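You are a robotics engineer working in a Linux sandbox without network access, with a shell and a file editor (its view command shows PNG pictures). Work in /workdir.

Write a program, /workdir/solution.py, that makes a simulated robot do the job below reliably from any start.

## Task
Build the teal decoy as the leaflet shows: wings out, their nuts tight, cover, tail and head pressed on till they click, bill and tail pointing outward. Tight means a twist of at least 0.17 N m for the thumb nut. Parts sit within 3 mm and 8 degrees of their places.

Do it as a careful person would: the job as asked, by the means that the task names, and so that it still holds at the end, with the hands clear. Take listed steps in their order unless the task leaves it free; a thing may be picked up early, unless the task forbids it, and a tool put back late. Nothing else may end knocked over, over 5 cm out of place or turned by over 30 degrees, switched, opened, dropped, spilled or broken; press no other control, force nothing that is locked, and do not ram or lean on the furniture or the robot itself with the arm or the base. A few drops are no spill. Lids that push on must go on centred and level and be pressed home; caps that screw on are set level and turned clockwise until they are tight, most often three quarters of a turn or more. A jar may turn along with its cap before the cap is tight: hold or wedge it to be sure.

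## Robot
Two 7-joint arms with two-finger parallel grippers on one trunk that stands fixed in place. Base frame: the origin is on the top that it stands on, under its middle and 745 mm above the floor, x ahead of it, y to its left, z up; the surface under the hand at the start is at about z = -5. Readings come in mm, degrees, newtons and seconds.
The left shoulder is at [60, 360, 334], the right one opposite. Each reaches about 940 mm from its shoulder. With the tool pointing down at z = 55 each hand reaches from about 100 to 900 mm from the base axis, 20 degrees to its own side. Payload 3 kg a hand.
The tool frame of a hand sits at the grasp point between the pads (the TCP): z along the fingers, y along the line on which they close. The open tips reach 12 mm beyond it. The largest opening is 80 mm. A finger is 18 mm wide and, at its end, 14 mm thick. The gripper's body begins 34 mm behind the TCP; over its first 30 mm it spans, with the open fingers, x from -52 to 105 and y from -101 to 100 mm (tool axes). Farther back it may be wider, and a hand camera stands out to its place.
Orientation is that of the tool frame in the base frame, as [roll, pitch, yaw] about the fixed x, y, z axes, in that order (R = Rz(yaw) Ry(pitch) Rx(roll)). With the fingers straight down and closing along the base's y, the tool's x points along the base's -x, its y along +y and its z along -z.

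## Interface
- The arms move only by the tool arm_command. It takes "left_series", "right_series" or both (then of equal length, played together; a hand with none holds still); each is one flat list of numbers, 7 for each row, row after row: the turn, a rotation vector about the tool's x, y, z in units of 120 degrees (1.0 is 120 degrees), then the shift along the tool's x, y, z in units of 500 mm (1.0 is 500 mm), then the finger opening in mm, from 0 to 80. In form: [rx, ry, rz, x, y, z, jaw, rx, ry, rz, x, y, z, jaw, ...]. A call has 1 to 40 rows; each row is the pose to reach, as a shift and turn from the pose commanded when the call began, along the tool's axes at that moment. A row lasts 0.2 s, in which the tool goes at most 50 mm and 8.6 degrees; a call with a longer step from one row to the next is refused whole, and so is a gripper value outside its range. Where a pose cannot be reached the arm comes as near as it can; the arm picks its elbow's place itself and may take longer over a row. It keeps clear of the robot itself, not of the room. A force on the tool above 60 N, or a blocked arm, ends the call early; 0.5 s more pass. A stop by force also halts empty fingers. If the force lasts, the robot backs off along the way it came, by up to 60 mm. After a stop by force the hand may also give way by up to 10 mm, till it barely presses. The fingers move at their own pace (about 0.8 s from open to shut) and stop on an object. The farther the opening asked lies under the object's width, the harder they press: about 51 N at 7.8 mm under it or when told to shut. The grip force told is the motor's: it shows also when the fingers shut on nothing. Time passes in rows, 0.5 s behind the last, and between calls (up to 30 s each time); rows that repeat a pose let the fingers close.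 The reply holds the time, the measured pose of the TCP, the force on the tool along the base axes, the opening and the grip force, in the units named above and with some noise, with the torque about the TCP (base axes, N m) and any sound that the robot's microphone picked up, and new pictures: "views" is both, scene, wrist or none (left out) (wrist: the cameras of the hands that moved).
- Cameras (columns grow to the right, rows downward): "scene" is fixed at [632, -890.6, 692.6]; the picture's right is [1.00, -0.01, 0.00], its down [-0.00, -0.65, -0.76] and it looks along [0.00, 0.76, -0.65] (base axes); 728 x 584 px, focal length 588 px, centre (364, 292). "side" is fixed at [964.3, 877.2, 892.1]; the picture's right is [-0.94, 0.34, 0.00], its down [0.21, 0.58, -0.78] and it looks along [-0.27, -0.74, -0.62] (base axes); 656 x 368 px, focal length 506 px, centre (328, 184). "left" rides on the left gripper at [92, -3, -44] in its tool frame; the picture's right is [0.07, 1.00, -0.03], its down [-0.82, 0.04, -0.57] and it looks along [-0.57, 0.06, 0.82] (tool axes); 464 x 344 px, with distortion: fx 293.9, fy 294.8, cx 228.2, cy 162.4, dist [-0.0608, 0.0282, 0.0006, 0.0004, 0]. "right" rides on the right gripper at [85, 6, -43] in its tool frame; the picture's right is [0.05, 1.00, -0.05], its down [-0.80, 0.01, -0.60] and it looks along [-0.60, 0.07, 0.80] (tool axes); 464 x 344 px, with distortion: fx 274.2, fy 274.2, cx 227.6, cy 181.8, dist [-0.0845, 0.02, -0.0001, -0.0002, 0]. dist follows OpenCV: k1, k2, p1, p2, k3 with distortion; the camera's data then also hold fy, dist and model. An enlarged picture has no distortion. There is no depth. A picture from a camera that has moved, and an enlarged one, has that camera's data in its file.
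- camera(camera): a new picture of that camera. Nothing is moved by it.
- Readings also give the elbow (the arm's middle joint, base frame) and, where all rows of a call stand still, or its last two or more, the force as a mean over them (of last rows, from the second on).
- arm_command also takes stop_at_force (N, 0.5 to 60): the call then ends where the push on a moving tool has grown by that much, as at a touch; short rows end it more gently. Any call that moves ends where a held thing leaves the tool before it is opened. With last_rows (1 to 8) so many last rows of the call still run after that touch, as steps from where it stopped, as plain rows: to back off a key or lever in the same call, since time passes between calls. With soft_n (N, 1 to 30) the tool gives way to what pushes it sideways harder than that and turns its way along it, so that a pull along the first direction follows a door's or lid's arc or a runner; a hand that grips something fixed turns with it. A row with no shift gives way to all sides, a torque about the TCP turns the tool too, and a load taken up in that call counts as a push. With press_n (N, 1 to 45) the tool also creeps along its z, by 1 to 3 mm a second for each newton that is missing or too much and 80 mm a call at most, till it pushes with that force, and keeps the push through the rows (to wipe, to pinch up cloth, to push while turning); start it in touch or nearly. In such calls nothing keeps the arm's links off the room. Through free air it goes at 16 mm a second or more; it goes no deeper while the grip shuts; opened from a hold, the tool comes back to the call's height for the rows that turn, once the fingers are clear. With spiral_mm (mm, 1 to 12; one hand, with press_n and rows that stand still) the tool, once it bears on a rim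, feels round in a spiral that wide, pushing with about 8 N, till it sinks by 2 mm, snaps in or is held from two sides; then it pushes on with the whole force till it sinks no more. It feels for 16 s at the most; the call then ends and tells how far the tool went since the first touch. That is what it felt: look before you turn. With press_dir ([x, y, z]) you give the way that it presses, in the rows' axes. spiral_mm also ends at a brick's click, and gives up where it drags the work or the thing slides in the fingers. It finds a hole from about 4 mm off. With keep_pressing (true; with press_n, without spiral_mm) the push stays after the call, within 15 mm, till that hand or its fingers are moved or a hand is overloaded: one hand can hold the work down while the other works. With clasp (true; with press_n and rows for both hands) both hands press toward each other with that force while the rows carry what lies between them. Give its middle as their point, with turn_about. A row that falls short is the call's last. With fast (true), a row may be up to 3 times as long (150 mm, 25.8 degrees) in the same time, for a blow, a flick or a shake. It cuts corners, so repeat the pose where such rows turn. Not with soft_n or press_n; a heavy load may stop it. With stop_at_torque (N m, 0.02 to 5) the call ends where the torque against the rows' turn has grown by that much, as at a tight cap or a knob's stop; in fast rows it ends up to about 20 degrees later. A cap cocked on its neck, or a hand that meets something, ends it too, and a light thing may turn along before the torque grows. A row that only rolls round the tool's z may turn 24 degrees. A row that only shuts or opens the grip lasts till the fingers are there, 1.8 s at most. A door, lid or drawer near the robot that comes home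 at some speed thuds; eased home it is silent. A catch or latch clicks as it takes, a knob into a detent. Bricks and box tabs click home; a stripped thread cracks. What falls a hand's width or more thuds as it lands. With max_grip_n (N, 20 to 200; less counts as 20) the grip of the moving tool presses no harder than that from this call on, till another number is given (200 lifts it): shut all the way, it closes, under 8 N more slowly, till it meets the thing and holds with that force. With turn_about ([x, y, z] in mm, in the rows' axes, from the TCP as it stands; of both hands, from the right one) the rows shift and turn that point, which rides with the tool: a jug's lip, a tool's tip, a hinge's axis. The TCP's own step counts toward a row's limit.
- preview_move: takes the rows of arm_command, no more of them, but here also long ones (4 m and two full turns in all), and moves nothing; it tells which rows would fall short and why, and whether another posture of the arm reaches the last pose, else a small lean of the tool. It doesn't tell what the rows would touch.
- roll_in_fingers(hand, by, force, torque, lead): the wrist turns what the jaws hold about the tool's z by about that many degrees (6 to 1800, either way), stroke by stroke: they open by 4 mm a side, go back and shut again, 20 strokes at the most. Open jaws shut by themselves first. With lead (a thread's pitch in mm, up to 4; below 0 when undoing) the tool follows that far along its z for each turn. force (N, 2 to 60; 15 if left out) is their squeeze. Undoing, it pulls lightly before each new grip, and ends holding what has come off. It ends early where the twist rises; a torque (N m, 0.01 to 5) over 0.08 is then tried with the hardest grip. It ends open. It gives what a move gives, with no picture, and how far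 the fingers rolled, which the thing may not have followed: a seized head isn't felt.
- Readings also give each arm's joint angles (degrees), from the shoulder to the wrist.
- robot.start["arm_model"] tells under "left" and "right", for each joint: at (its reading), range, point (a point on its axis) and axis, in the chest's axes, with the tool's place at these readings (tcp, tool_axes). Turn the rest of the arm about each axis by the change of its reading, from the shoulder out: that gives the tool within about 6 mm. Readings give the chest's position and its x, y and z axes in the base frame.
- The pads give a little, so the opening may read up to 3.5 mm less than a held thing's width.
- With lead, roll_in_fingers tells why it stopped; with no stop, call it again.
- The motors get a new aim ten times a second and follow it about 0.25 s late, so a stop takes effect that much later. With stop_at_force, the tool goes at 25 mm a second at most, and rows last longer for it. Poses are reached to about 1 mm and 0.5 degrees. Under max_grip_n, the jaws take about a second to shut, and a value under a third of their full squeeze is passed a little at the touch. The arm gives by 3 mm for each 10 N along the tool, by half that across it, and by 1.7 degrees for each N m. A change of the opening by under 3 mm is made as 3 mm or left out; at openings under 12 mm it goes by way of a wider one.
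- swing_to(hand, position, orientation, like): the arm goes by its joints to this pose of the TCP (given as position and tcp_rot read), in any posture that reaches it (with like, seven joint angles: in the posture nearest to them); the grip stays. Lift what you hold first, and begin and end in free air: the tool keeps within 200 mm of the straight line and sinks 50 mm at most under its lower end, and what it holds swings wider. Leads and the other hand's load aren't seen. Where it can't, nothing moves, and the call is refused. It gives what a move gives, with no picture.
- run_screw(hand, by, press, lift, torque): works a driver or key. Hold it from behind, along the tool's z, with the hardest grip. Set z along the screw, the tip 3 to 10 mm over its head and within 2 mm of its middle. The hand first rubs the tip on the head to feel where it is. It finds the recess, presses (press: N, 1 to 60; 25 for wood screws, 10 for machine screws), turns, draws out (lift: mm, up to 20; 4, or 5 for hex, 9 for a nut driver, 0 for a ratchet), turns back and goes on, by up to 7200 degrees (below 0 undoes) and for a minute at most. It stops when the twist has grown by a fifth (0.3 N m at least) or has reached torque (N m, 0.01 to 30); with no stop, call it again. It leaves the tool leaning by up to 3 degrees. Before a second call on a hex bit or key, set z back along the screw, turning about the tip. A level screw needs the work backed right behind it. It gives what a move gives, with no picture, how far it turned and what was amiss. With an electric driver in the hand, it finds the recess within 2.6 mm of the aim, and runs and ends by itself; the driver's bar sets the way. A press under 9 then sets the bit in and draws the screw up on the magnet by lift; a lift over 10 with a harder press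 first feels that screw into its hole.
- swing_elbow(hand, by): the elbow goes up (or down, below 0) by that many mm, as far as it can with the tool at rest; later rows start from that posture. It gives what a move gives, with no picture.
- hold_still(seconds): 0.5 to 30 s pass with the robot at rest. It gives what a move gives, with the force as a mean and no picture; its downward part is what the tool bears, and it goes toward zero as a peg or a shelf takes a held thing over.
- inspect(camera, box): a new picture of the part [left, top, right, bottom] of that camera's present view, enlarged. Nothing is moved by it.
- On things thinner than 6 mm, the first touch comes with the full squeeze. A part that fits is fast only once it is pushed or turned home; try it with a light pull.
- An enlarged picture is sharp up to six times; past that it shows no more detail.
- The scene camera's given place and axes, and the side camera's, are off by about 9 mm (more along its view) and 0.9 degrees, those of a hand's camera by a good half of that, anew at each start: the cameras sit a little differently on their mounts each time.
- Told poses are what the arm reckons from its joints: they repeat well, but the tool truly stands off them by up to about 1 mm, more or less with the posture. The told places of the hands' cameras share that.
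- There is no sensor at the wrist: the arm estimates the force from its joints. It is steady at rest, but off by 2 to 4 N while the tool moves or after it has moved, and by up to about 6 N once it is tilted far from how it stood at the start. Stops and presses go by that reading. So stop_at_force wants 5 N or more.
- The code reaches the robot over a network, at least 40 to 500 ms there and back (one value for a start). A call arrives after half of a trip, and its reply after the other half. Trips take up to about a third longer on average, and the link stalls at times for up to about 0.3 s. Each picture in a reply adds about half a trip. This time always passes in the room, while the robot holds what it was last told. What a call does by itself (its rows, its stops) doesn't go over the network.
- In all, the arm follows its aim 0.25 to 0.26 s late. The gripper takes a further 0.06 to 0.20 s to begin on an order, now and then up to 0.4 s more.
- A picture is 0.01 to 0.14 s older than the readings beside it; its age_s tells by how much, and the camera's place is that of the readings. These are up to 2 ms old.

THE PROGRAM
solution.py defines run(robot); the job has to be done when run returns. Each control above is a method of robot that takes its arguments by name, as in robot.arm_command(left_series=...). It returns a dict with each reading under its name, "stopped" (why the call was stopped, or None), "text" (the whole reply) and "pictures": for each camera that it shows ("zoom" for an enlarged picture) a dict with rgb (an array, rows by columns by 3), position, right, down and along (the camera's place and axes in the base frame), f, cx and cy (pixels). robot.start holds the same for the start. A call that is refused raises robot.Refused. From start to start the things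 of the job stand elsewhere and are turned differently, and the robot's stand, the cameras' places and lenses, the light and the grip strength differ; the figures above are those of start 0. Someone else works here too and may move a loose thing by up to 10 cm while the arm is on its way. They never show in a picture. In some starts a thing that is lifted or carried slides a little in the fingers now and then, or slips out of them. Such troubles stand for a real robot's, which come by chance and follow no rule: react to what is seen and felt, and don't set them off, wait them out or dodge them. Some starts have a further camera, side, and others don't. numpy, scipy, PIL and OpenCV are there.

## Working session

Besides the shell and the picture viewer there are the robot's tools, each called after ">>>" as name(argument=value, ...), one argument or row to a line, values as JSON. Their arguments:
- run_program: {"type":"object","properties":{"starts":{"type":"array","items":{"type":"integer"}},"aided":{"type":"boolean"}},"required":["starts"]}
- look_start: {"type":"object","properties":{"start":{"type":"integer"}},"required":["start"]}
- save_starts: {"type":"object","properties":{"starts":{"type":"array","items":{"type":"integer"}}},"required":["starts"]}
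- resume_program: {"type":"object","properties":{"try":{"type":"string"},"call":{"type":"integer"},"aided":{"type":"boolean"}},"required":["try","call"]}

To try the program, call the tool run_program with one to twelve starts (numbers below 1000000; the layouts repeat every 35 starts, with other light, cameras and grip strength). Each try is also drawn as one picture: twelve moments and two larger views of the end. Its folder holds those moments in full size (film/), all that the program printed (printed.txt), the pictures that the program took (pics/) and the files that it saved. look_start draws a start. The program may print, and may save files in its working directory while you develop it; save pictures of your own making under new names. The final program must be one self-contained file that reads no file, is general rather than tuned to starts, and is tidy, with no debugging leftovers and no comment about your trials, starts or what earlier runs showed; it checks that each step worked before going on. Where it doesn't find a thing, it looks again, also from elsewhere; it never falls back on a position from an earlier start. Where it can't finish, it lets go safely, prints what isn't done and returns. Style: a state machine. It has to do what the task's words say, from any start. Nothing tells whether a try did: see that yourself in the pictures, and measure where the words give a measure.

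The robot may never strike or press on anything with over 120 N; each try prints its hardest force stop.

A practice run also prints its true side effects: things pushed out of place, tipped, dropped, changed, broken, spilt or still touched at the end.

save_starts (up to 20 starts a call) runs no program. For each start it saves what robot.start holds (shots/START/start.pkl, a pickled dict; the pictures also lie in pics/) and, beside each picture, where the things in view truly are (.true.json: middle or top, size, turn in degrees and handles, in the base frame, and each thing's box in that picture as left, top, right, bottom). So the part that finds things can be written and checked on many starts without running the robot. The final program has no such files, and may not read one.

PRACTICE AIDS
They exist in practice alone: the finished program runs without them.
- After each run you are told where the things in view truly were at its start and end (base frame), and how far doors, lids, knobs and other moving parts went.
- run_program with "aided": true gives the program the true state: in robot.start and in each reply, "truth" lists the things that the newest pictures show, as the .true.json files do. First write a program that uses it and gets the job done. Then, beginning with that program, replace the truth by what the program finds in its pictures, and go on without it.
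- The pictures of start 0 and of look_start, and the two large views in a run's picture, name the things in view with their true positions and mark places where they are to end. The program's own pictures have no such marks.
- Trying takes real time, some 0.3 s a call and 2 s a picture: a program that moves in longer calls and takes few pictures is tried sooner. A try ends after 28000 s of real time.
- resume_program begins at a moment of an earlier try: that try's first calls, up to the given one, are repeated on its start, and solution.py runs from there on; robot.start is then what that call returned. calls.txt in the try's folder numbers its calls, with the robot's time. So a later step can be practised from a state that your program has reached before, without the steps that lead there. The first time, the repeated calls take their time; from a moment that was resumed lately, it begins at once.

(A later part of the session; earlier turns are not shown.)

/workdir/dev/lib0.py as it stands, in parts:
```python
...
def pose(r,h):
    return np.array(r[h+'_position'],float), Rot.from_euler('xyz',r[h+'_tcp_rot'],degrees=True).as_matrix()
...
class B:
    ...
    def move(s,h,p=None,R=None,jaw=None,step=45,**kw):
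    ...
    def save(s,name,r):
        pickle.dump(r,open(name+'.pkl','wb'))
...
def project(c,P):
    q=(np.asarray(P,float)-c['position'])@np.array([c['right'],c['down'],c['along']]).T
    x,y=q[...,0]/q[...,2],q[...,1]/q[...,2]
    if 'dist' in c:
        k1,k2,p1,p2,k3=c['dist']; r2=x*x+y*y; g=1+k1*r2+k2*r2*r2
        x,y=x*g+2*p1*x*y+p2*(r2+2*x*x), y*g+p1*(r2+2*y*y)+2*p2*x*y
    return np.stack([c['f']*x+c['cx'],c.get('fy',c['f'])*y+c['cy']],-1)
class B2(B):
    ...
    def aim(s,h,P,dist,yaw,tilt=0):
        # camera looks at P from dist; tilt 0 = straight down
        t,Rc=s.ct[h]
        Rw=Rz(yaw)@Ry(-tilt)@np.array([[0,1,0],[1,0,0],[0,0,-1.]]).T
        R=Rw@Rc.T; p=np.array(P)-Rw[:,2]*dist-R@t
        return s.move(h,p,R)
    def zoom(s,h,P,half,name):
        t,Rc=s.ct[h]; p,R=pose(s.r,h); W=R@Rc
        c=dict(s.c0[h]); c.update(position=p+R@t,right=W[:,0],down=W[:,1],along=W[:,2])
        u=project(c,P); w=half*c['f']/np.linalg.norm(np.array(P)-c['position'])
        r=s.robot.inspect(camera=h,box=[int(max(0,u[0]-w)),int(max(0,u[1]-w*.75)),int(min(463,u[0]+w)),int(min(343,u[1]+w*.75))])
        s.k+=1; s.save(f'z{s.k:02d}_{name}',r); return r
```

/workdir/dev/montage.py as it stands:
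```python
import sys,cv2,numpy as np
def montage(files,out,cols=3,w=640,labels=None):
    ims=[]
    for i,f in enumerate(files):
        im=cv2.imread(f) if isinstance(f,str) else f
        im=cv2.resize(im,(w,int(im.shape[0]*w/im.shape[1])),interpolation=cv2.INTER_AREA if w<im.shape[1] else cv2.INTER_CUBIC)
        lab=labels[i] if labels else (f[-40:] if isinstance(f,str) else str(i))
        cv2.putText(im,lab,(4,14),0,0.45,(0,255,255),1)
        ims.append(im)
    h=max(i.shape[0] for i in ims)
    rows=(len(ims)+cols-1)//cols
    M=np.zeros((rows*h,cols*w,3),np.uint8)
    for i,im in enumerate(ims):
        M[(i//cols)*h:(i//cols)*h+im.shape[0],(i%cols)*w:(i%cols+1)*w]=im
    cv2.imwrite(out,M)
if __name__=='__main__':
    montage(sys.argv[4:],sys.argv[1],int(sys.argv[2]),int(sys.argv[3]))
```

View /workdir/tmp/m1.png

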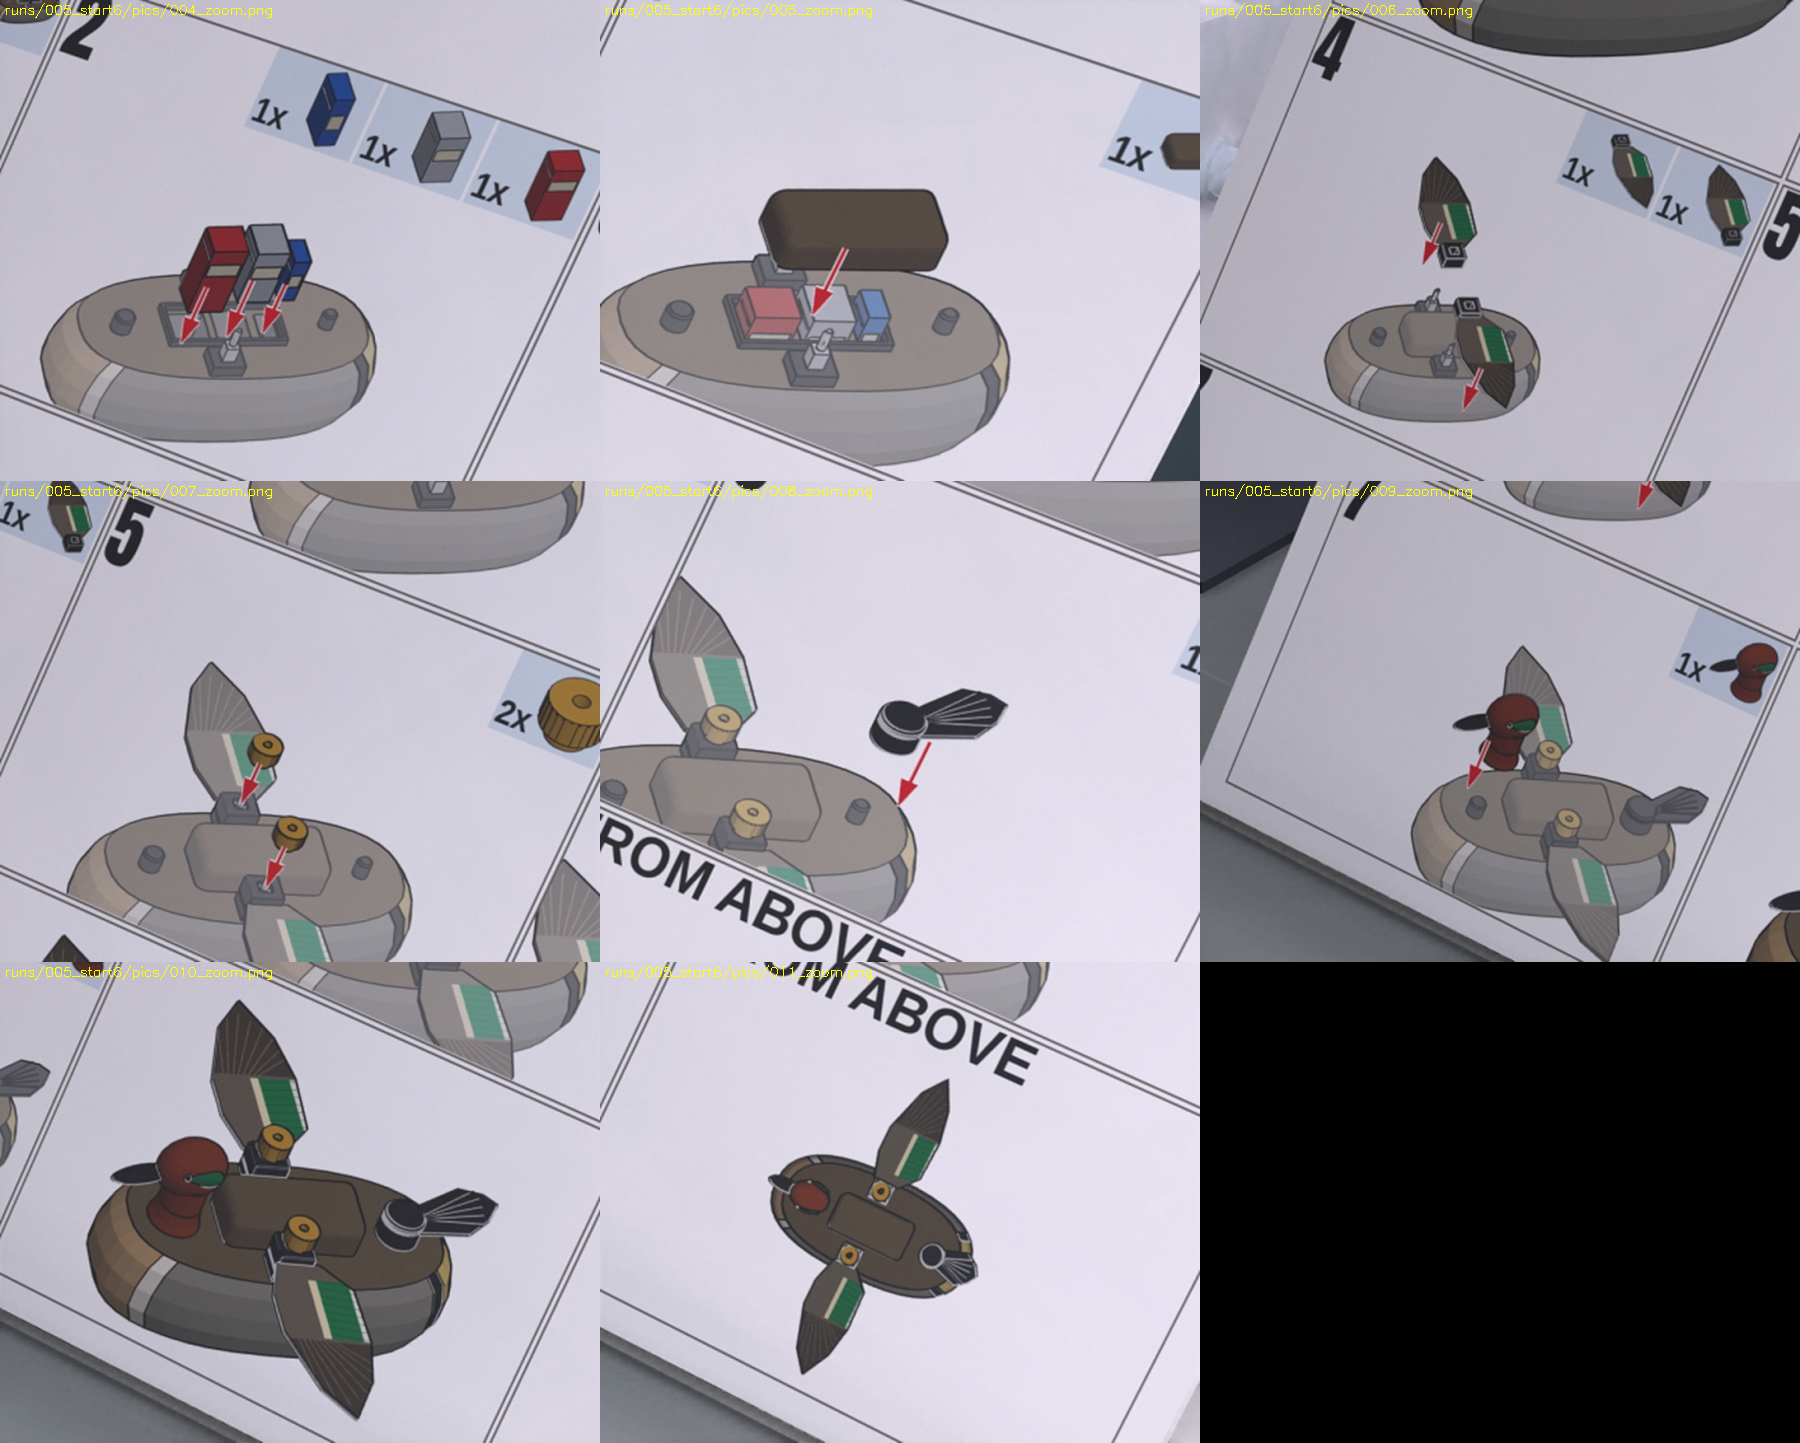

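View /workdir/tmp/m2.png

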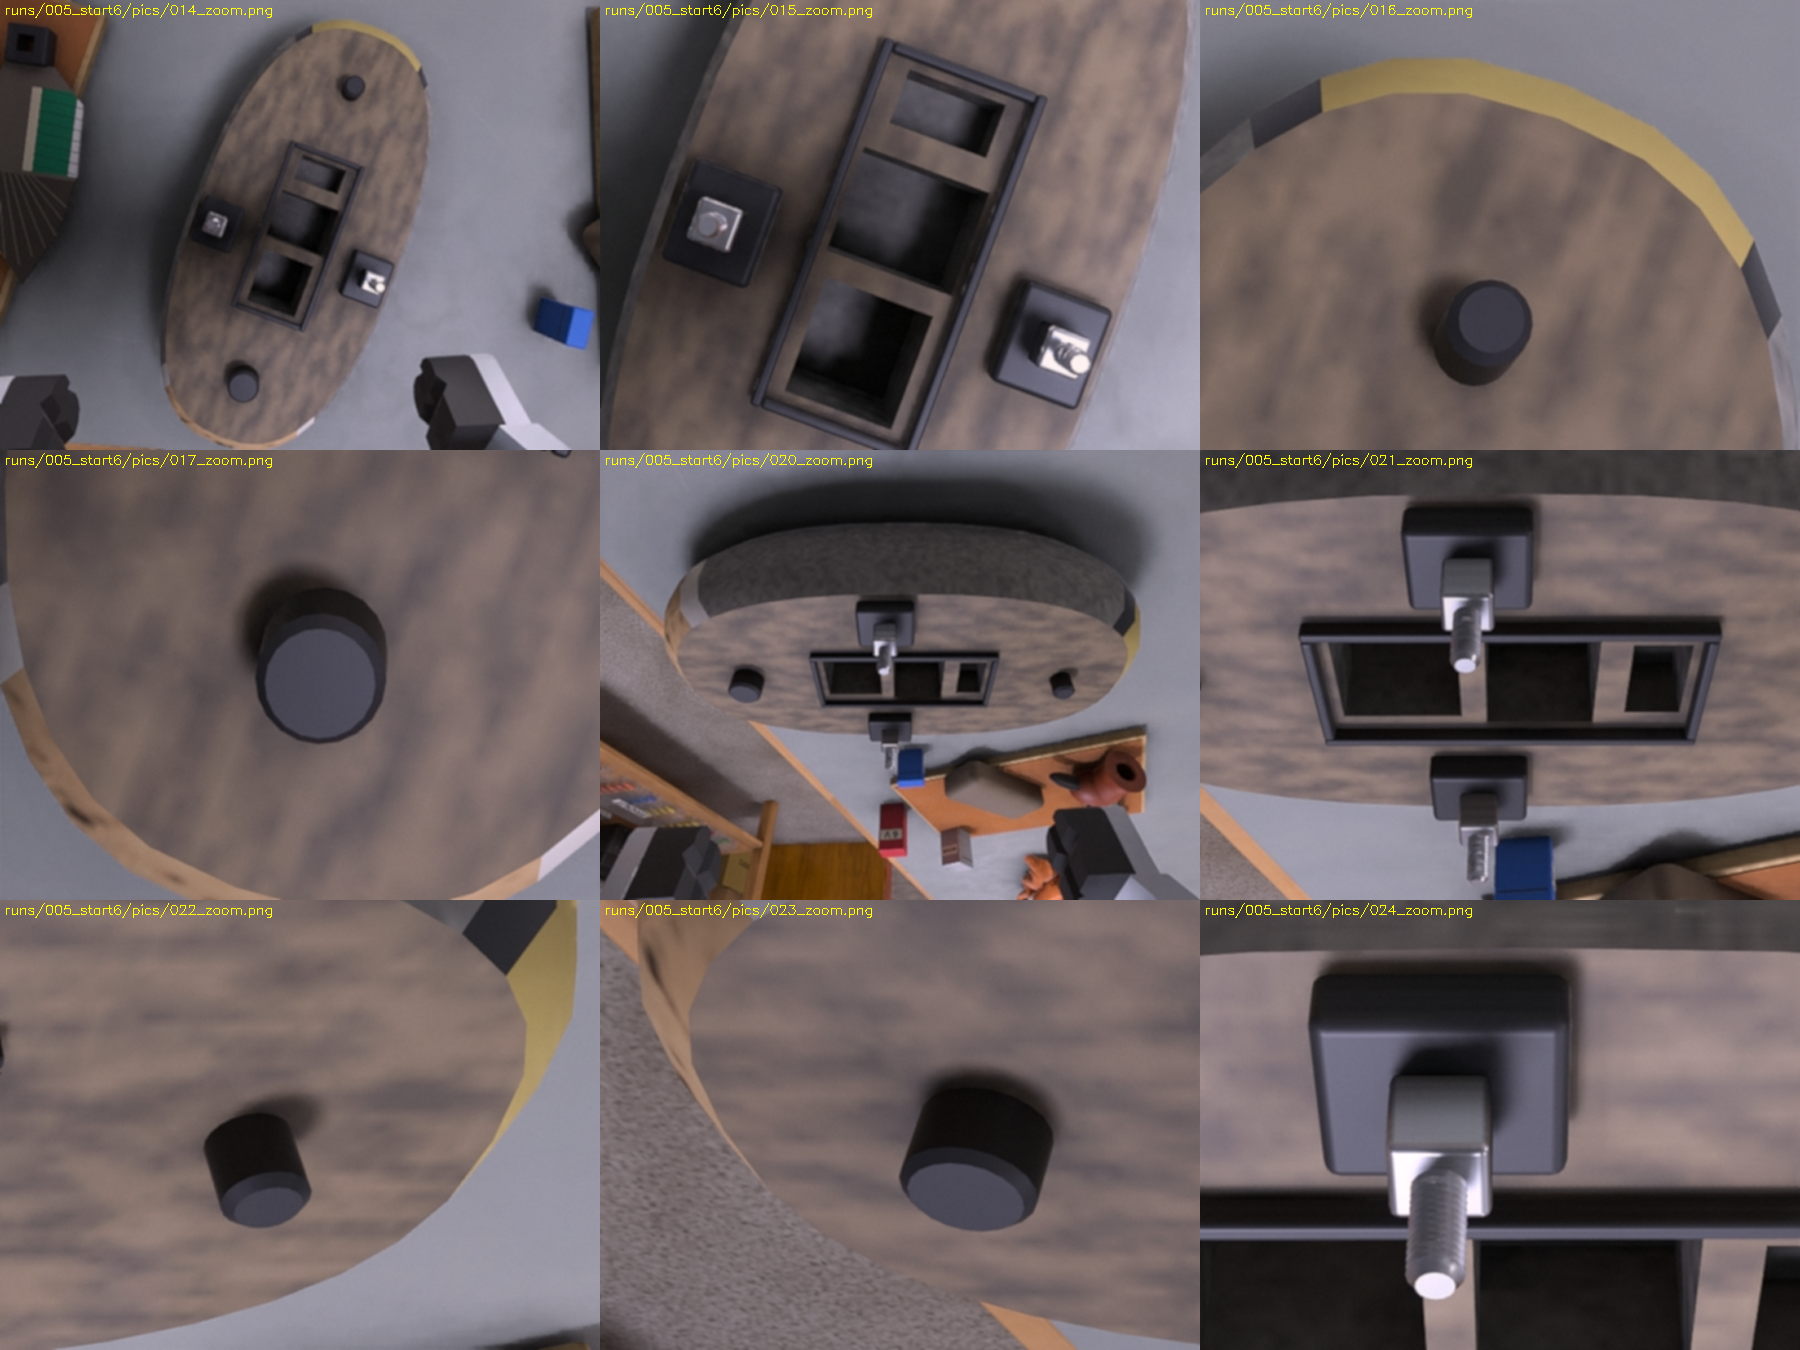

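```bash
cd /workdir && cat dev/lib0.py > solution.py; cat >> solution.py <<'E'
def run(robot):
    b=B2(robot)
    T=robot.start['truth']
    for t in T:
        n=t['name']
        if 'board' in n or 'body' in n: continue
        c=np.array(t['centre']); h='left' if c[1]>0 else 'right'
        half=max(t['size'])*0.75
        b.aim(h,c,230,0,0); b.zoom(h,c,half,n.split()[-1]+'_top')
        b.aim(h,c,260,-50 if h=='left' else 50,40); b.zoom(h,c,half,n.split()[-1]+'_obl')
        b.aim(h,c,260,0,-35); b.zoom(h,c,half,n.split()[-1]+'_obl2')
E
```

```text
(no output)
```

>>> run_program(
  starts=[6],
  aided=true,
)

```text
start 6: the program ran to its end; ended at 92 s after 60 calls; force stops 0; side effects: none; picture: runs/006_start6/film.png
truly, at the start (base frame, mm): teal decoy body middle [588.0, 41.0, 46.0], turned 160.0 degrees; decoy battery pack middle [710.0, 342.0, 25.0], turned -11.0 degrees; wing motor middle [653.0, 417.0, 32.0], turned 18.0 degrees; remote receiver middle [646.0, 222.0, 15.0], turned -103.0 degrees; decoy wing middle [513.0, -282.0, 12.0], turned -175.0 degrees; decoy wing middle [537.0, -133.0, 15.0], turned 83.0 degrees; back cover middle [578.0, 293.0, 22.0], turned 124.0 degrees; thumb nut middle [642.0, -190.0, 16.0], turned 27.0 degrees; thumb nut middle [638.0, -270.0, 16.0], turned -129.0 degrees; decoy tail middle [468.0, 389.0, 25.0], turned -75.0 degrees; decoy head middle [488.0, 285.0, 28.0], turned 147.0 degrees; wing board middle [544.0, -226.0, 6.0], turned 70.0 degrees; orange parts board middle [553.0, 349.0, 4.0], turned 93.0 degrees
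truly, at the end (base frame, mm): teal decoy body middle [588.0, 41.0, 46.0], turned 160.0 degrees; decoy battery pack middle [710.0, 342.0, 25.0], turned -11.0 degrees; wing motor middle [653.0, 417.0, 32.0], turned 18.0 degrees; remote receiver middle [646.0, 222.0, 15.0], turned -103.0 degrees; decoy wing middle [513.0, -282.0, 12.0], turned -175.0 degrees; decoy wing middle [537.0, -133.0, 15.0], turned 83.0 degrees; back cover middle [578.0, 293.0, 22.0], turned 124.0 degrees; thumb nut middle [642.0, -190.0, 16.0], turned 27.0 degrees; thumb nut middle [638.0, -270.0, 16.0], turned -129.0 degrees; decoy tail middle [468.0, 389.0, 25.0], turned -75.0 degrees; decoy head middle [488.0, 285.0, 28.0], turned 147.0 degrees; orange parts board middle [553.0, 349.0, 4.0], turned 93.0 degrees; wing board middle [544.0, -226.0, 6.0], turned 70.0 degrees
```

```bash
cd /workdir && F=($(ls runs/006_start6/pics/*zoom.png)); python3 dev/montage.py tmp/m1.png 6 330 ${F[@]}
```

```text
(no output)
```

View /workdir/tmp/m1.png

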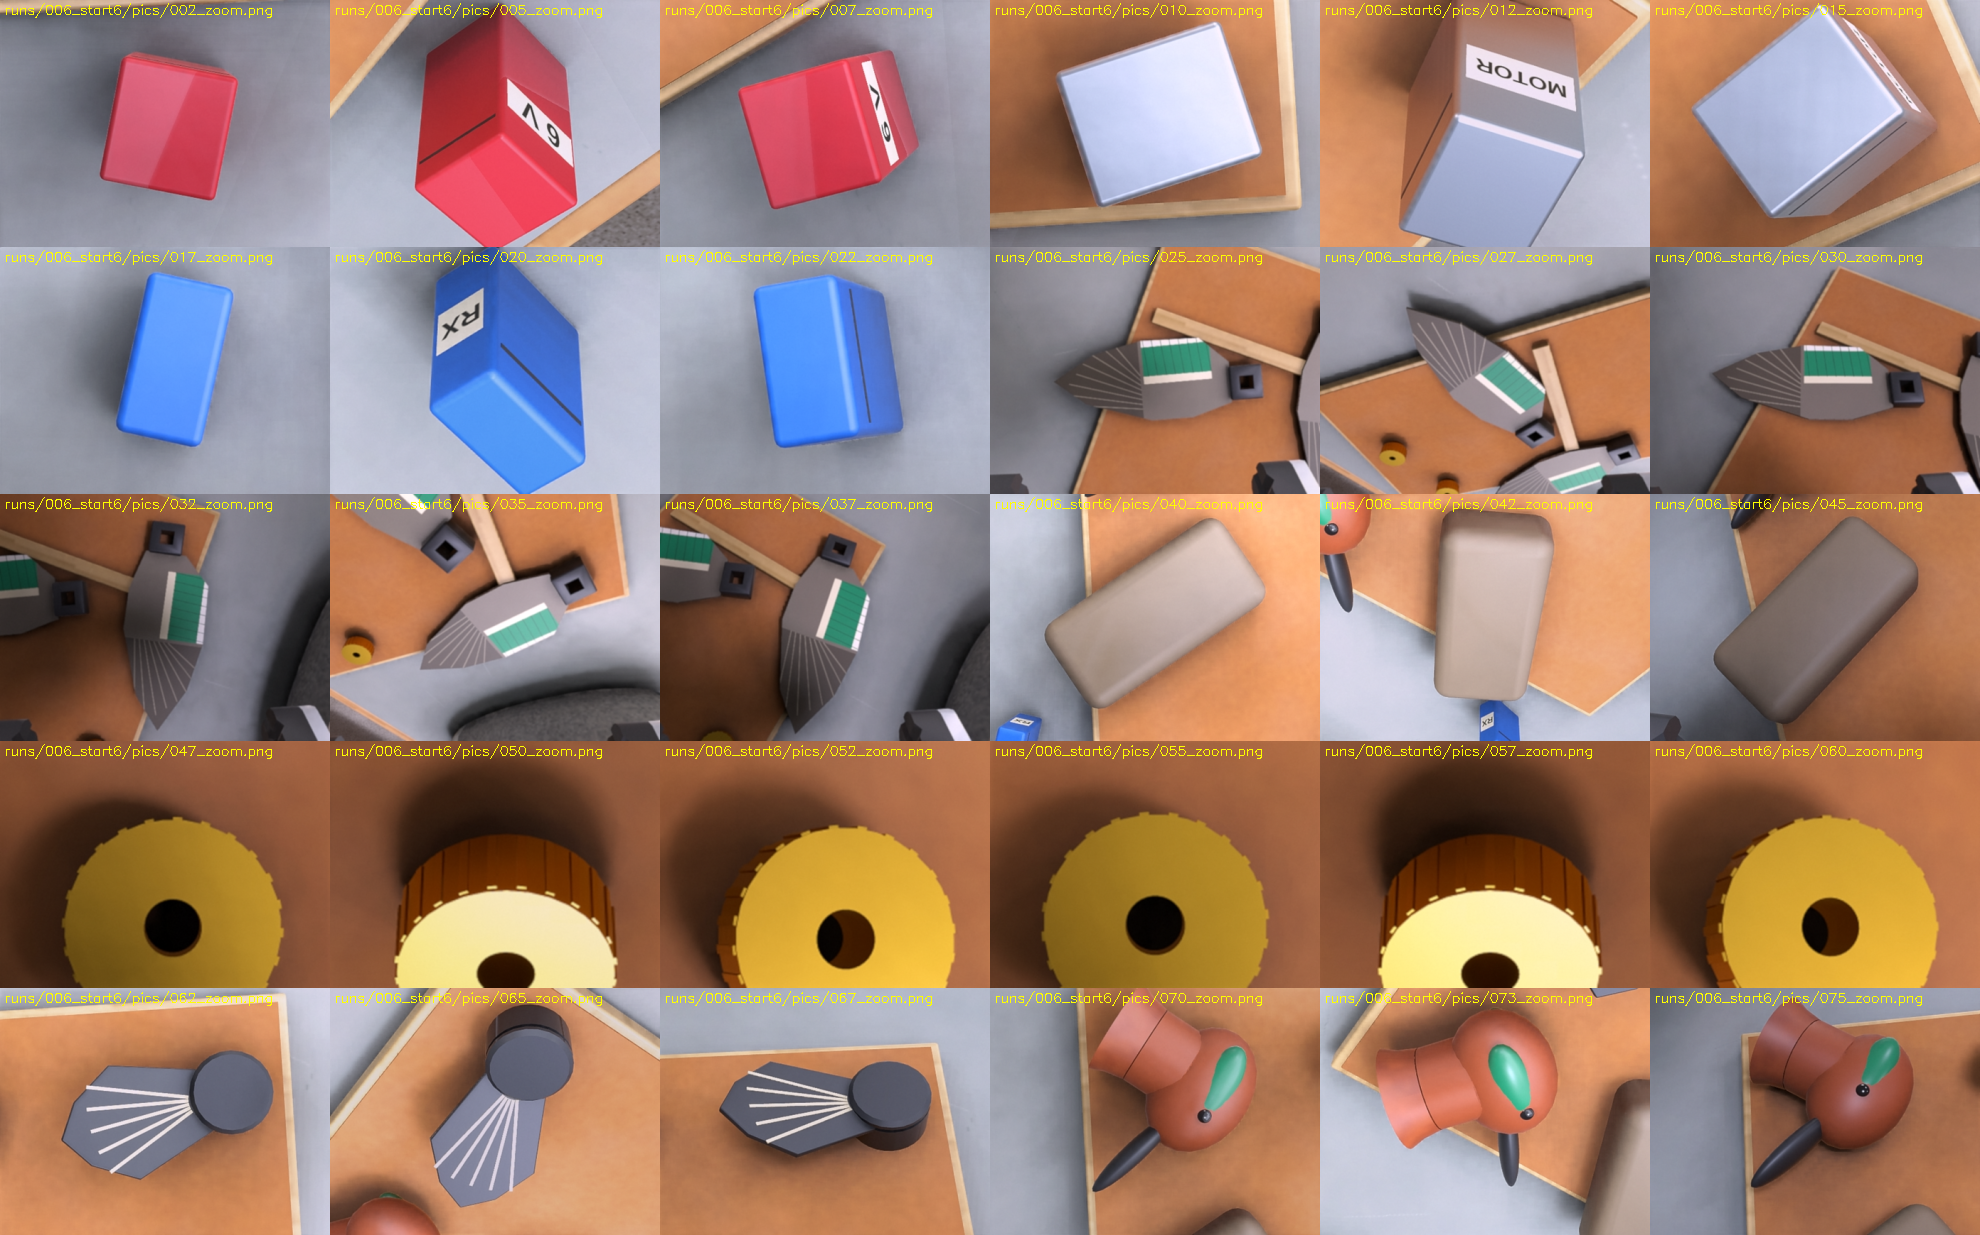

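```bash
cd /workdir; cat dev/lib0.py > solution.py; cat >> solution.py <<'E'
def run(robot):
    b=B2(robot)
    sc=robot.start['pictures']['scene']
    b.move('right',[450,-500,450])
    P=np.array([620,250,330.])
    ray=P-sc['position']; ray/=np.linalg.norm(ray)
    z=np.array([0,0,-1.]); z-=ray*(z@ray); z/=np.linalg.norm(z)
    for k,x in enumerate([ray,np.cross(ray,z),-ray]):
        R=np.array([x,np.cross(z,x),z]).T
        r=b.move('left',P,R,jaw=30); print(r['text'])
        for half,off in ((190,-100),(62,-20)):
            u=project(sc,P+z*off); w=half*sc['f']/np.linalg.norm(P-sc['position'])
            z_=robot.inspect(camera='scene',box=[int(u[0]-w),int(u[1]-w*.8),int(u[0]+w),int(u[1]+w*.8)])
            b.save(f'h{k}_{half}',(r,z_))
    r=robot.camera(camera='left')
    r=robot.preview_move(left_series=[0,0,0,0,0,0.1,30, 0,0,1.5,1.5,0,0,30]); print(r)
    try:
        r=robot.swing_to(hand='left',position=[500,60,300],orientation=[90,0,0]); print(r['text'])
        r=robot.swing_to(hand='right',position=[500,-60,300],orientation=[-90,-90,0]); print(r['text'])
        b.r=r
        b.move('right',jaw=50)
        r=robot.preview_move(right_series=[0,0,0,0,0,0.1,50,0,0,0,0,0,0.2,50,0,0,0,0,0,0.24,50]); print(r['text'])
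        r=b.move('right',[500,55,300],step=10,views='both'); print(r['text'])
    except robot.Refused as e: print('refused',e)
E
```

```text
(no output)
```

>>> run_program(
  starts=[6],
)

```text
start 6: the program crashed; ended at 6 s after 3 calls; force stops 0; side effects: none; picture: runs/007_start6/film.png
truly, at the start (base frame, mm): teal decoy body middle [588.0, 41.0, 46.0], turned 160.0 degrees; decoy battery pack middle [710.0, 342.0, 25.0], turned -11.0 degrees; wing motor middle [653.0, 417.0, 32.0], turned 18.0 degrees; remote receiver middle [646.0, 222.0, 15.0], turned -103.0 degrees; decoy wing middle [513.0, -282.0, 12.0], turned -175.0 degrees; decoy wing middle [537.0, -133.0, 15.0], turned 83.0 degrees; back cover middle [578.0, 293.0, 22.0], turned 124.0 degrees; thumb nut middle [642.0, -190.0, 16.0], turned 27.0 degrees; thumb nut middle [638.0, -270.0, 16.0], turned -129.0 degrees; decoy tail middle [468.0, 389.0, 25.0], turned -75.0 degrees; decoy head middle [488.0, 285.0, 28.0], turned 147.0 degrees; wing board middle [544.0, -226.0, 6.0], turned 70.0 degrees; orange parts board middle [553.0, 349.0, 4.0], turned 93.0 degrees
truly, at the end (base frame, mm): teal decoy body middle [588.0, 41.0, 46.0], turned 160.0 degrees; decoy battery pack middle [710.0, 342.0, 25.0], turned -11.0 degrees; wing motor middle [653.0, 417.0, 32.0], turned 18.0 degrees; remote receiver middle [646.0, 222.0, 15.0], turned -103.0 degrees; decoy wing middle [513.0, -282.0, 12.0], turned -175.0 degrees; decoy wing middle [537.0, -133.0, 15.0], turned 83.0 degrees; back cover middle [578.0, 293.0, 22.0], turned 124.0 degrees; thumb nut middle [642.0, -190.0, 16.0], turned 27.0 degrees; thumb nut middle [638.0, -270.0, 16.0], turned -129.0 degrees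; decoy tail middle [468.0, 389.0, 25.0], turned -75.0 degrees; decoy head middle [488.0, 285.0, 28.0], turned 147.0 degrees; orange parts board middle [553.0, 349.0, 4.0], turned 93.0 degrees
time_s: 5.3
left_position: [620.1, 249.7, 330.5]
left_tcp_rot: [179.9, 30.4, -152.9]
left_ft_force: [-1.1, 0.8, -0.6]
left_wrist_torque: [-0.04, -0.19, -0.15]
left_width: 29.7
left_finger_force: 0.1
left_joint angles: [-4.2, -4.5, 17.8, 131.2, -33.6, 34.1, 65.9]
left_elbow: [115.0, 338.9, 655.1]
right_position: [450.5, -499.7, 449.9]
right_tcp_rot: [180.0, 0.0, 180.0]
right_ft_force: [0.0, 1.1, 0.0]
right_wrist_torque: [-0.09, 0.05, 0.02]
right_width: 80.1
right_finger_force: 0.1
right_joint angles: [-0.4, -27.5, -15.7, 127.8, -7.3, 78.9, -12.9]
right_elbow: [-15.0, -382.0, 651.1]
left joints allow a turn about the tool's z of: [270.0, -50.0]
chest position: [-0.2, -0.1, 334.1]
chest axes: [[1.0, -0.0001, 0.0], [0.0001, 1.0, 0.0], [0.0, 0.0, 1.0]]
Traceback (most recent call last):
  File "solution.py", line 62, in run
    z_=robot.inspect(camera='scene',box=[int(u[0]-w),int(u[1]-w*.8),int(u[0]+w),int(u[1]+w*.8)])
Refused: -18 is not a number from 0 to 584
```

```bash
cd /workdir; grep -v -e chest -e torque -e _force -e elbow -e width runs/007_start6/printed.txt | cut -c1-900 | head -70
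```

```text
time_s: 5.3
left_position: [620.1, 249.7, 330.5]
left_tcp_rot: [179.9, 30.4, -152.9]
left_joint angles: [-4.2, -4.5, 17.8, 131.2, -33.6, 34.1, 65.9]
right_position: [450.5, -499.7, 449.9]
right_tcp_rot: [180.0, 0.0, 180.0]
right_joint angles: [-0.4, -27.5, -15.7, 127.8, -7.3, 78.9, -12.9]
left joints allow a turn about the tool's z of: [270.0, -50.0]
Traceback (most recent call last):
  File "solution.py", line 62, in run
    z_=robot.inspect(camera='scene',box=[int(u[0]-w),int(u[1]-w*.8),int(u[0]+w),int(u[1]+w*.8)])
Refused: -18 is not a number from 0 to 584
```

```bash
cd /workdir && sed -i 's/P=np.array(\[620,250,330.\])/P=np.array([620,200,250.])/' solution.py
```

```text
(no output)
```

>>> run_program(
  starts=[6],
  aided=true,
)

```text
start 6: the program ran to its end; ended at 34 s after 17 calls; force stops 0; side effects: none; picture: runs/008_start6/film.png
truly, at the start (base frame, mm): teal decoy body middle [588.0, 41.0, 46.0], turned 160.0 degrees; decoy battery pack middle [710.0, 342.0, 25.0], turned -11.0 degrees; wing motor middle [653.0, 417.0, 32.0], turned 18.0 degrees; remote receiver middle [646.0, 222.0, 15.0], turned -103.0 degrees; decoy wing middle [513.0, -282.0, 12.0], turned -175.0 degrees; decoy wing middle [537.0, -133.0, 15.0], turned 83.0 degrees; back cover middle [578.0, 293.0, 22.0], turned 124.0 degrees; thumb nut middle [642.0, -190.0, 16.0], turned 27.0 degrees; thumb nut middle [638.0, -270.0, 16.0], turned -129.0 degrees; decoy tail middle [468.0, 389.0, 25.0], turned -75.0 degrees; decoy head middle [488.0, 285.0, 28.0], turned 147.0 degrees; wing board middle [544.0, -226.0, 6.0], turned 70.0 degrees; orange parts board middle [553.0, 349.0, 4.0], turned 93.0 degrees
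truly, at the end (base frame, mm): teal decoy body middle [588.0, 41.0, 46.0], turned 160.0 degrees; decoy battery pack middle [710.0, 342.0, 25.0], turned -11.0 degrees; wing motor middle [653.0, 417.0, 32.0], turned 18.0 degrees; remote receiver middle [646.0, 222.0, 15.0], turned -103.0 degrees; decoy wing middle [513.0, -282.0, 12.0], turned -175.0 degrees; decoy wing middle [537.0, -133.0, 15.0], turned 83.0 degrees; back cover middle [578.0, 293.0, 22.0], turned 124.0 degrees; thumb nut middle [642.0, -190.0, 16.0], turned 27.0 degrees; thumb nut middle [638.0, -270.0, 16.0], turned -129.0 degrees; decoy tail middle [468.0, 389.0, 25.0], turned -75.0 degrees; decoy head middle [488.0, 285.0, 28.0], turned 147.0 degrees; decoy leaflet middle [354.0, 22.0, 130.0], turned 75.0 degrees; wing board middle [544.0, -226.0, 6.0], turned 70.0 degrees; orange parts board middle [553.0, 349.0, 4.0], turned 93.0 degrees
ge parts board', 'centre': [553.0, 349.0, 4.0], 'size': [187.0, 253.0, 13.0], 'yaw': 93.0, 'tilt': 0, 'foot_top_z': [-3.0, 10.0]}, {'name': 'decoy leaflet', 'centre': [354.0, 22.0, 130.0], 'size': [420.0, 193.0, 265.0], 'yaw': 75.0, 'tilt': 0, 'foot_top_z': [-3.0, 263.0]}], 'pictures': {}}
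time_s: 25.1
left_position: [500.3, 60.3, 299.8]
left_tcp_rot: [89.9, -0.2, 0.0]
left_ft_force: [-4.2, 0.1, -0.4]
left_wrist_torque: [-0.19, 0.02, 0.58]
left_width: 29.7
left_finger_force: 0.0
left_joint angles: [111.5, -86.3, -91.6, 146.0, 18.3, 13.2, -198.2]
left_elbow: [252.0, 623.1, 351.9]
right_position: [449.7, -500.0, 450.0]
right_tcp_rot: [-180.0, 0.0, -180.0]
right_ft_force: [0.3, 1.2, 0.4]
right_wrist_torque: [-0.13, 0.16, 0.09]
right_width: 80.1
right_finger_force: 0.1
right_joint angles: [-0.4, -27.6, -15.7, 128.0, -7.3, 78.9, -13.0]
right_elbow: [-16.0, -382.1, 651.2]
chest position: [-0.2, -0.1, 334.1]
chest axes: [[1.0, -0.0001, 0.0], [0.0001, 1.0, 0.0001], [0.0, -0.0001, 1.0]]
stops so far: 1
time_s: 28.8
left_position: [500.0, 60.0, 300.0]
left_tcp_rot: [89.9, -0.1, 0.0]
left_ft_force: [-3.6, 0.8, -0.4]
left_wrist_torque: [-0.06, 0.09, 0.52]
left_width: 29.7
left_finger_force: 0.1
left_joint angles: [111.5, -86.3, -91.6, 146.0, 18.3, 13.2, -198.1]
left_elbow: [253.1, 622.8, 352.0]
right_position: [499.7, -60.2, 300.0]
right_tcp_rot: [114.5, -90.0, 155.6]
right_ft_force: [0.5, 3.7, 1.8]
right_wrist_torque: [-0.04, 0.28, 0.27]
right_width: 80.1
right_finger_force: 0.0
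right_joint angles: [7.1, 5.8, 6.4, 139.3, 100.7, 81.8, 34.1]
right_elbow: [171.1, -336.9, 639.8]
chest position: [-0.2, -0.1, 334.1]
chest axes: [[1.0, 0.0001, 0.0], [-0.0001, 1.0, 0.0], [0.0, 0.0, 1.0]]
stops so far: 1
every row is in reach
time_s: 33.9
left_position: [500.0, 60.0, 300.0]
left_tcp_rot: [89.9, -0.1, 0.0]
left_ft_force: [-3.6, 0.9, -0.3]
left_wrist_torque: [-0.06, 0.08, 0.52]
left_width: 29.7
left_finger_force: 0.0
left_joint angles: [111.5, -86.3, -91.6, 146.0, 18.3, 13.2, -198.1]
left_elbow: [253.1, 622.8, 352.0]
right_position: [500.4, 55.3, 300.3]
right_tcp_rot: [120.4, -90.0, 149.7]
right_ft_force: [0.5, 3.7, -0.7]
right_wrist_torque: [0.29, 0.28, 0.26]
right_width: 50.1
right_finger_force: 0.2
right_joint angles: [14.9, 11.9, 13.6, 130.7, 111.4, 71.2, 33.4]
right_elbow: [194.0, -304.0, 627.0]
right joints allow a turn about the tool's z of: [80.0, -240.0]
chest position: [-0.2, -0.1, 334.1]
chest axes: [[1.0, 0.0, 0.0], [0.0, 1.0, 0.0], [0.0, 0.0, 1.0]]
stops so far: 1
```

```bash
cd /workdir && cat > dev/handpic.py <<'E'
import pickle,cv2,numpy as np,sys
from lib0 import *
from montage import montage
ims=[]
for half in (190,62):
  for k in range(3):
    r,z=pickle.load(open(f'runs/008_start6/h{k}_{half}.pkl','rb')); c=z['pictures']['zoom']
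    p,R=pose(r,'left'); im=cv2.cvtColor(c['rgb'],cv2.COLOR_RGB2BGR).copy()
    ax=R[:,0] if k==1 else R[:,1]; st=50 if half>100 else 10
    ov=im.copy()
    for a in np.arange(-300,301,st):
        u=project(c,[p+ax*a+R[:,2]*50,p+ax*a-R[:,2]*300]).astype(int); cv2.line(ov,tuple(u[0]),tuple(u[1]),(0,255,0) if a else (0,0,255),1)
        u=project(c,[p+ax*300+R[:,2]*a,p-ax*300+R[:,2]*a]).astype(int); cv2.line(ov,tuple(u[0]),tuple(u[1]),(0,255,0) if a else (0,0,255),1)
    ims.append(cv2.addWeighted(im,.7,ov,.3,0))
montage(ims,'tmp/m1.png',3,660)
E
PYTHONPATH=dev python3 dev/handpic.py
```

```text
Traceback (most recent call last):
  File "/workdir/dev/handpic.py", line 1, in <module>
    import pickle,cv2,numpy as np,sys
ModuleNotFoundError: No module named 'cv2'
```

View /workdir/tmp/m1.png

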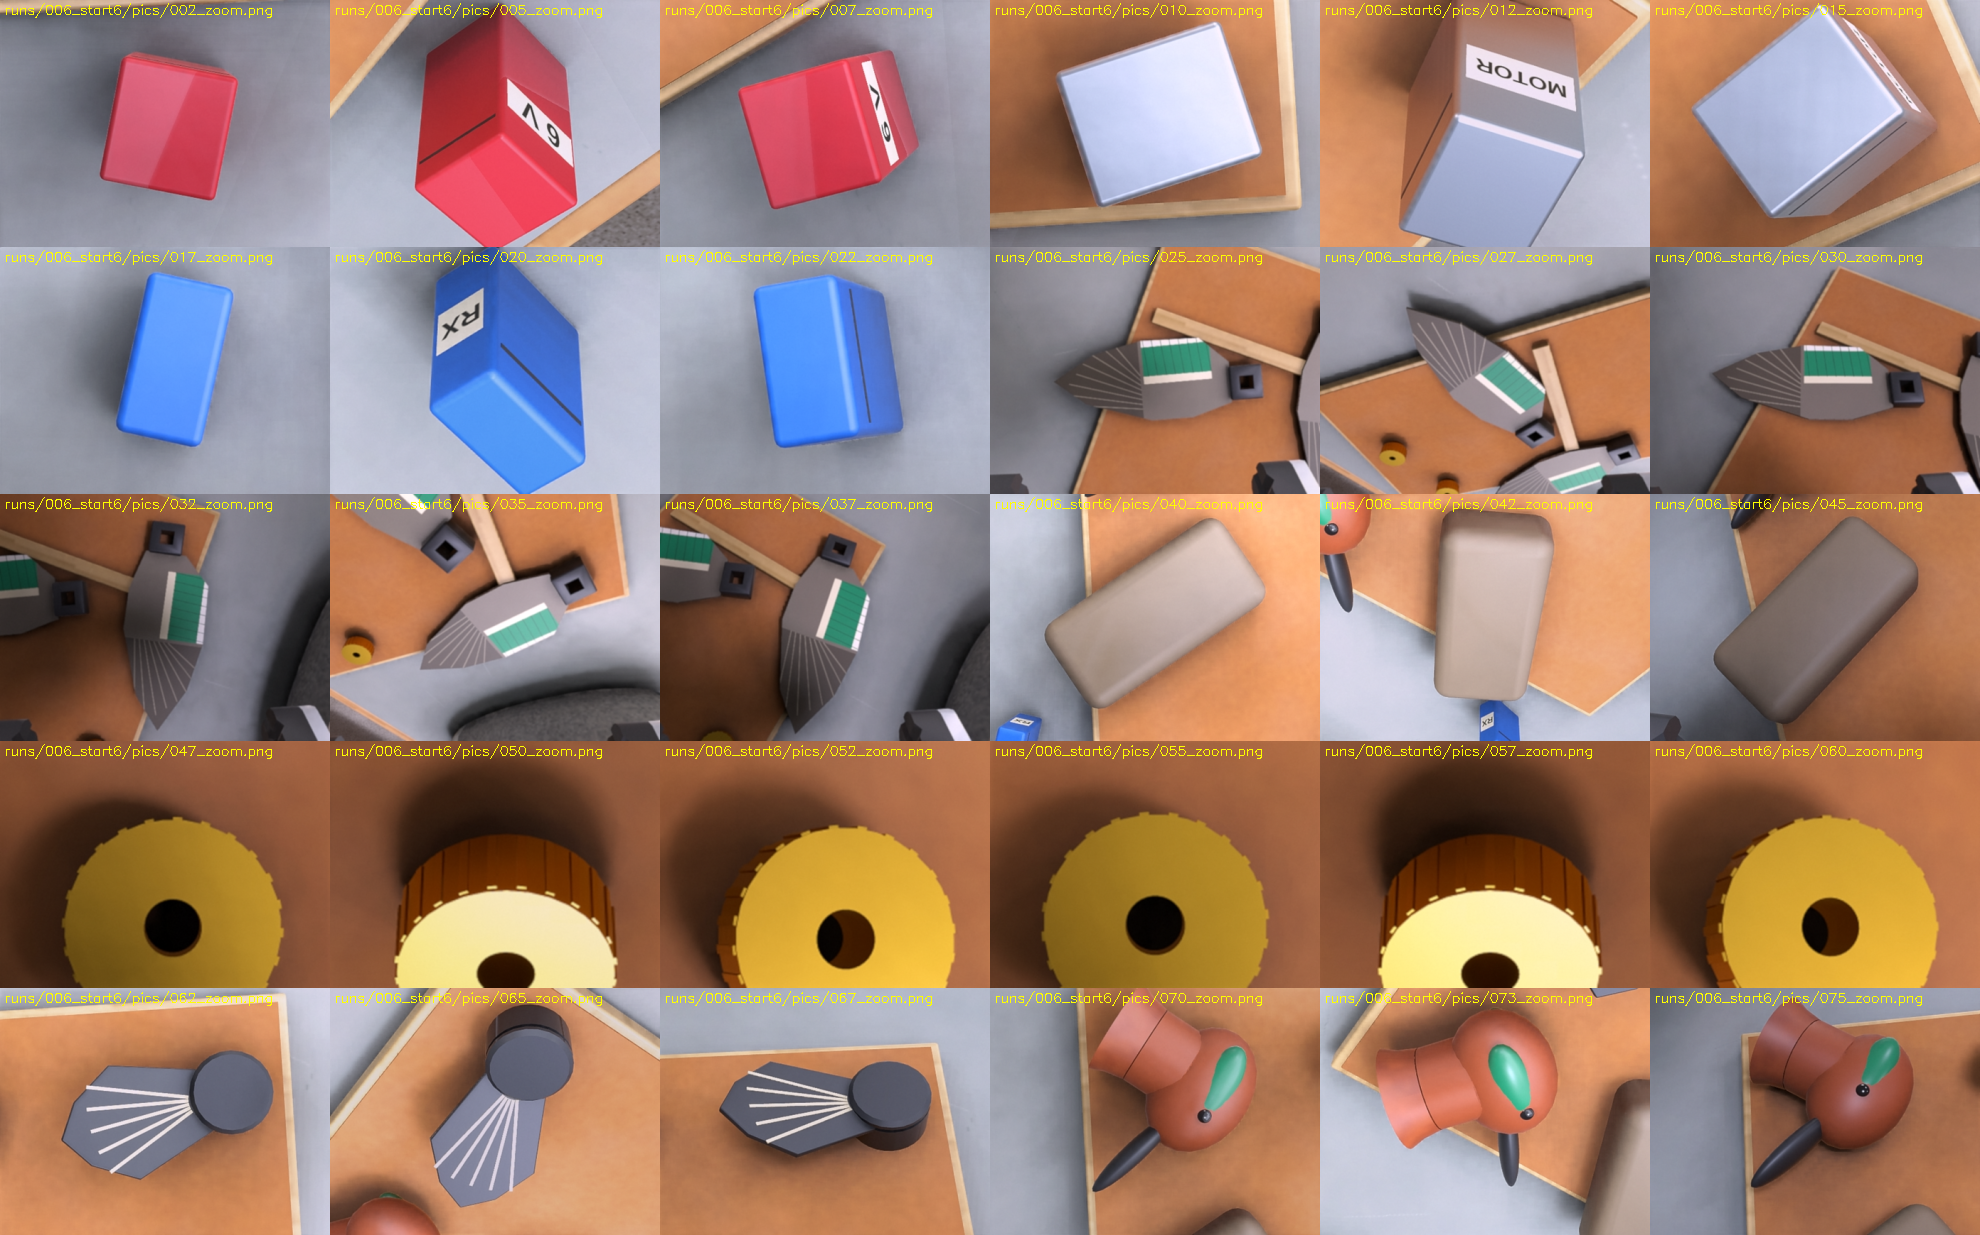

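```bash
cd /workdir && python3 dev/handpic.py; cat runs/008_start6/calls.txt | tr '\n' ';'; grep -n -e STOP -e "^time_s" -e "left_joint" -e "stops so" -e "left_position" runs/008_start6/printed.txt | cut -c1-700| head -24; python3 dev/montage.py tmp/m2.png 4 400 runs/008_start6/film/0[2-9]*.png
```

```text
1 2.3 s arm_command;2 4.4 s arm_command;3 4.8 s inspect;4 5.4 s inspect;5 11.4 s arm_command;6 11.8 s inspect;7 12.4 s inspect;8 14.5 s arm_command;9 14.8 s inspect;10 15.4 s inspect;11 16.0 s camera;12 16.6 s preview_move;13 25.1 s swing_to;14 28.8 s swing_to;15 30.2 s arm_command;16 30.6 s preview_move;17 33.9 s arm_command;1:time_s: 4.4
2:left_position: [620.6, 199.7, 250.2]
8:left_joint angles: [-0.1, 6.3, 19.4, 129.3, -56.5, 34.2, 95.0]
21:time_s: 11.4
22:left_position: [619.7, 200.6, 249.9]
28:left_joint angles: [103.1, 51.9, -83.5, 130.6, 47.9, 29.2, 113.7]
41:STOP stopped in row 4 (left hand): the arm was blocked; the commanded pose is now the measured one
42:time_s: 14.5
43:left_position: [619.7, 204.9, 251.7]
49:left_joint angles: [103.1, 88.3, -94.6, 127.3, 81.4, 58.5, 119.1]
64:stops so far: 1
67:time_s: 25.1
68:left_position: [500.3, 60.3, 299.8]
74:left_joint angles: [111.5, -86.3, -91.6, 146.0, 18.3, 13.2, -198.2]
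86:stops so far: 1
87:time_s: 28.8
88:left_position: [500.0, 60.0, 300.0]
94:left_joint angles: [111.5, -86.3, -91.6, 146.0, 18.3, 13.2, -198.1]
106:stops so far: 1
108:time_s: 33.9
109:left_position: [500.0, 60.0, 300.0]
115:left_joint angles: [111.5, -86.3, -91.6, 146.0, 18.3, 13.2, -198.1]
128:stops so far: 1
```

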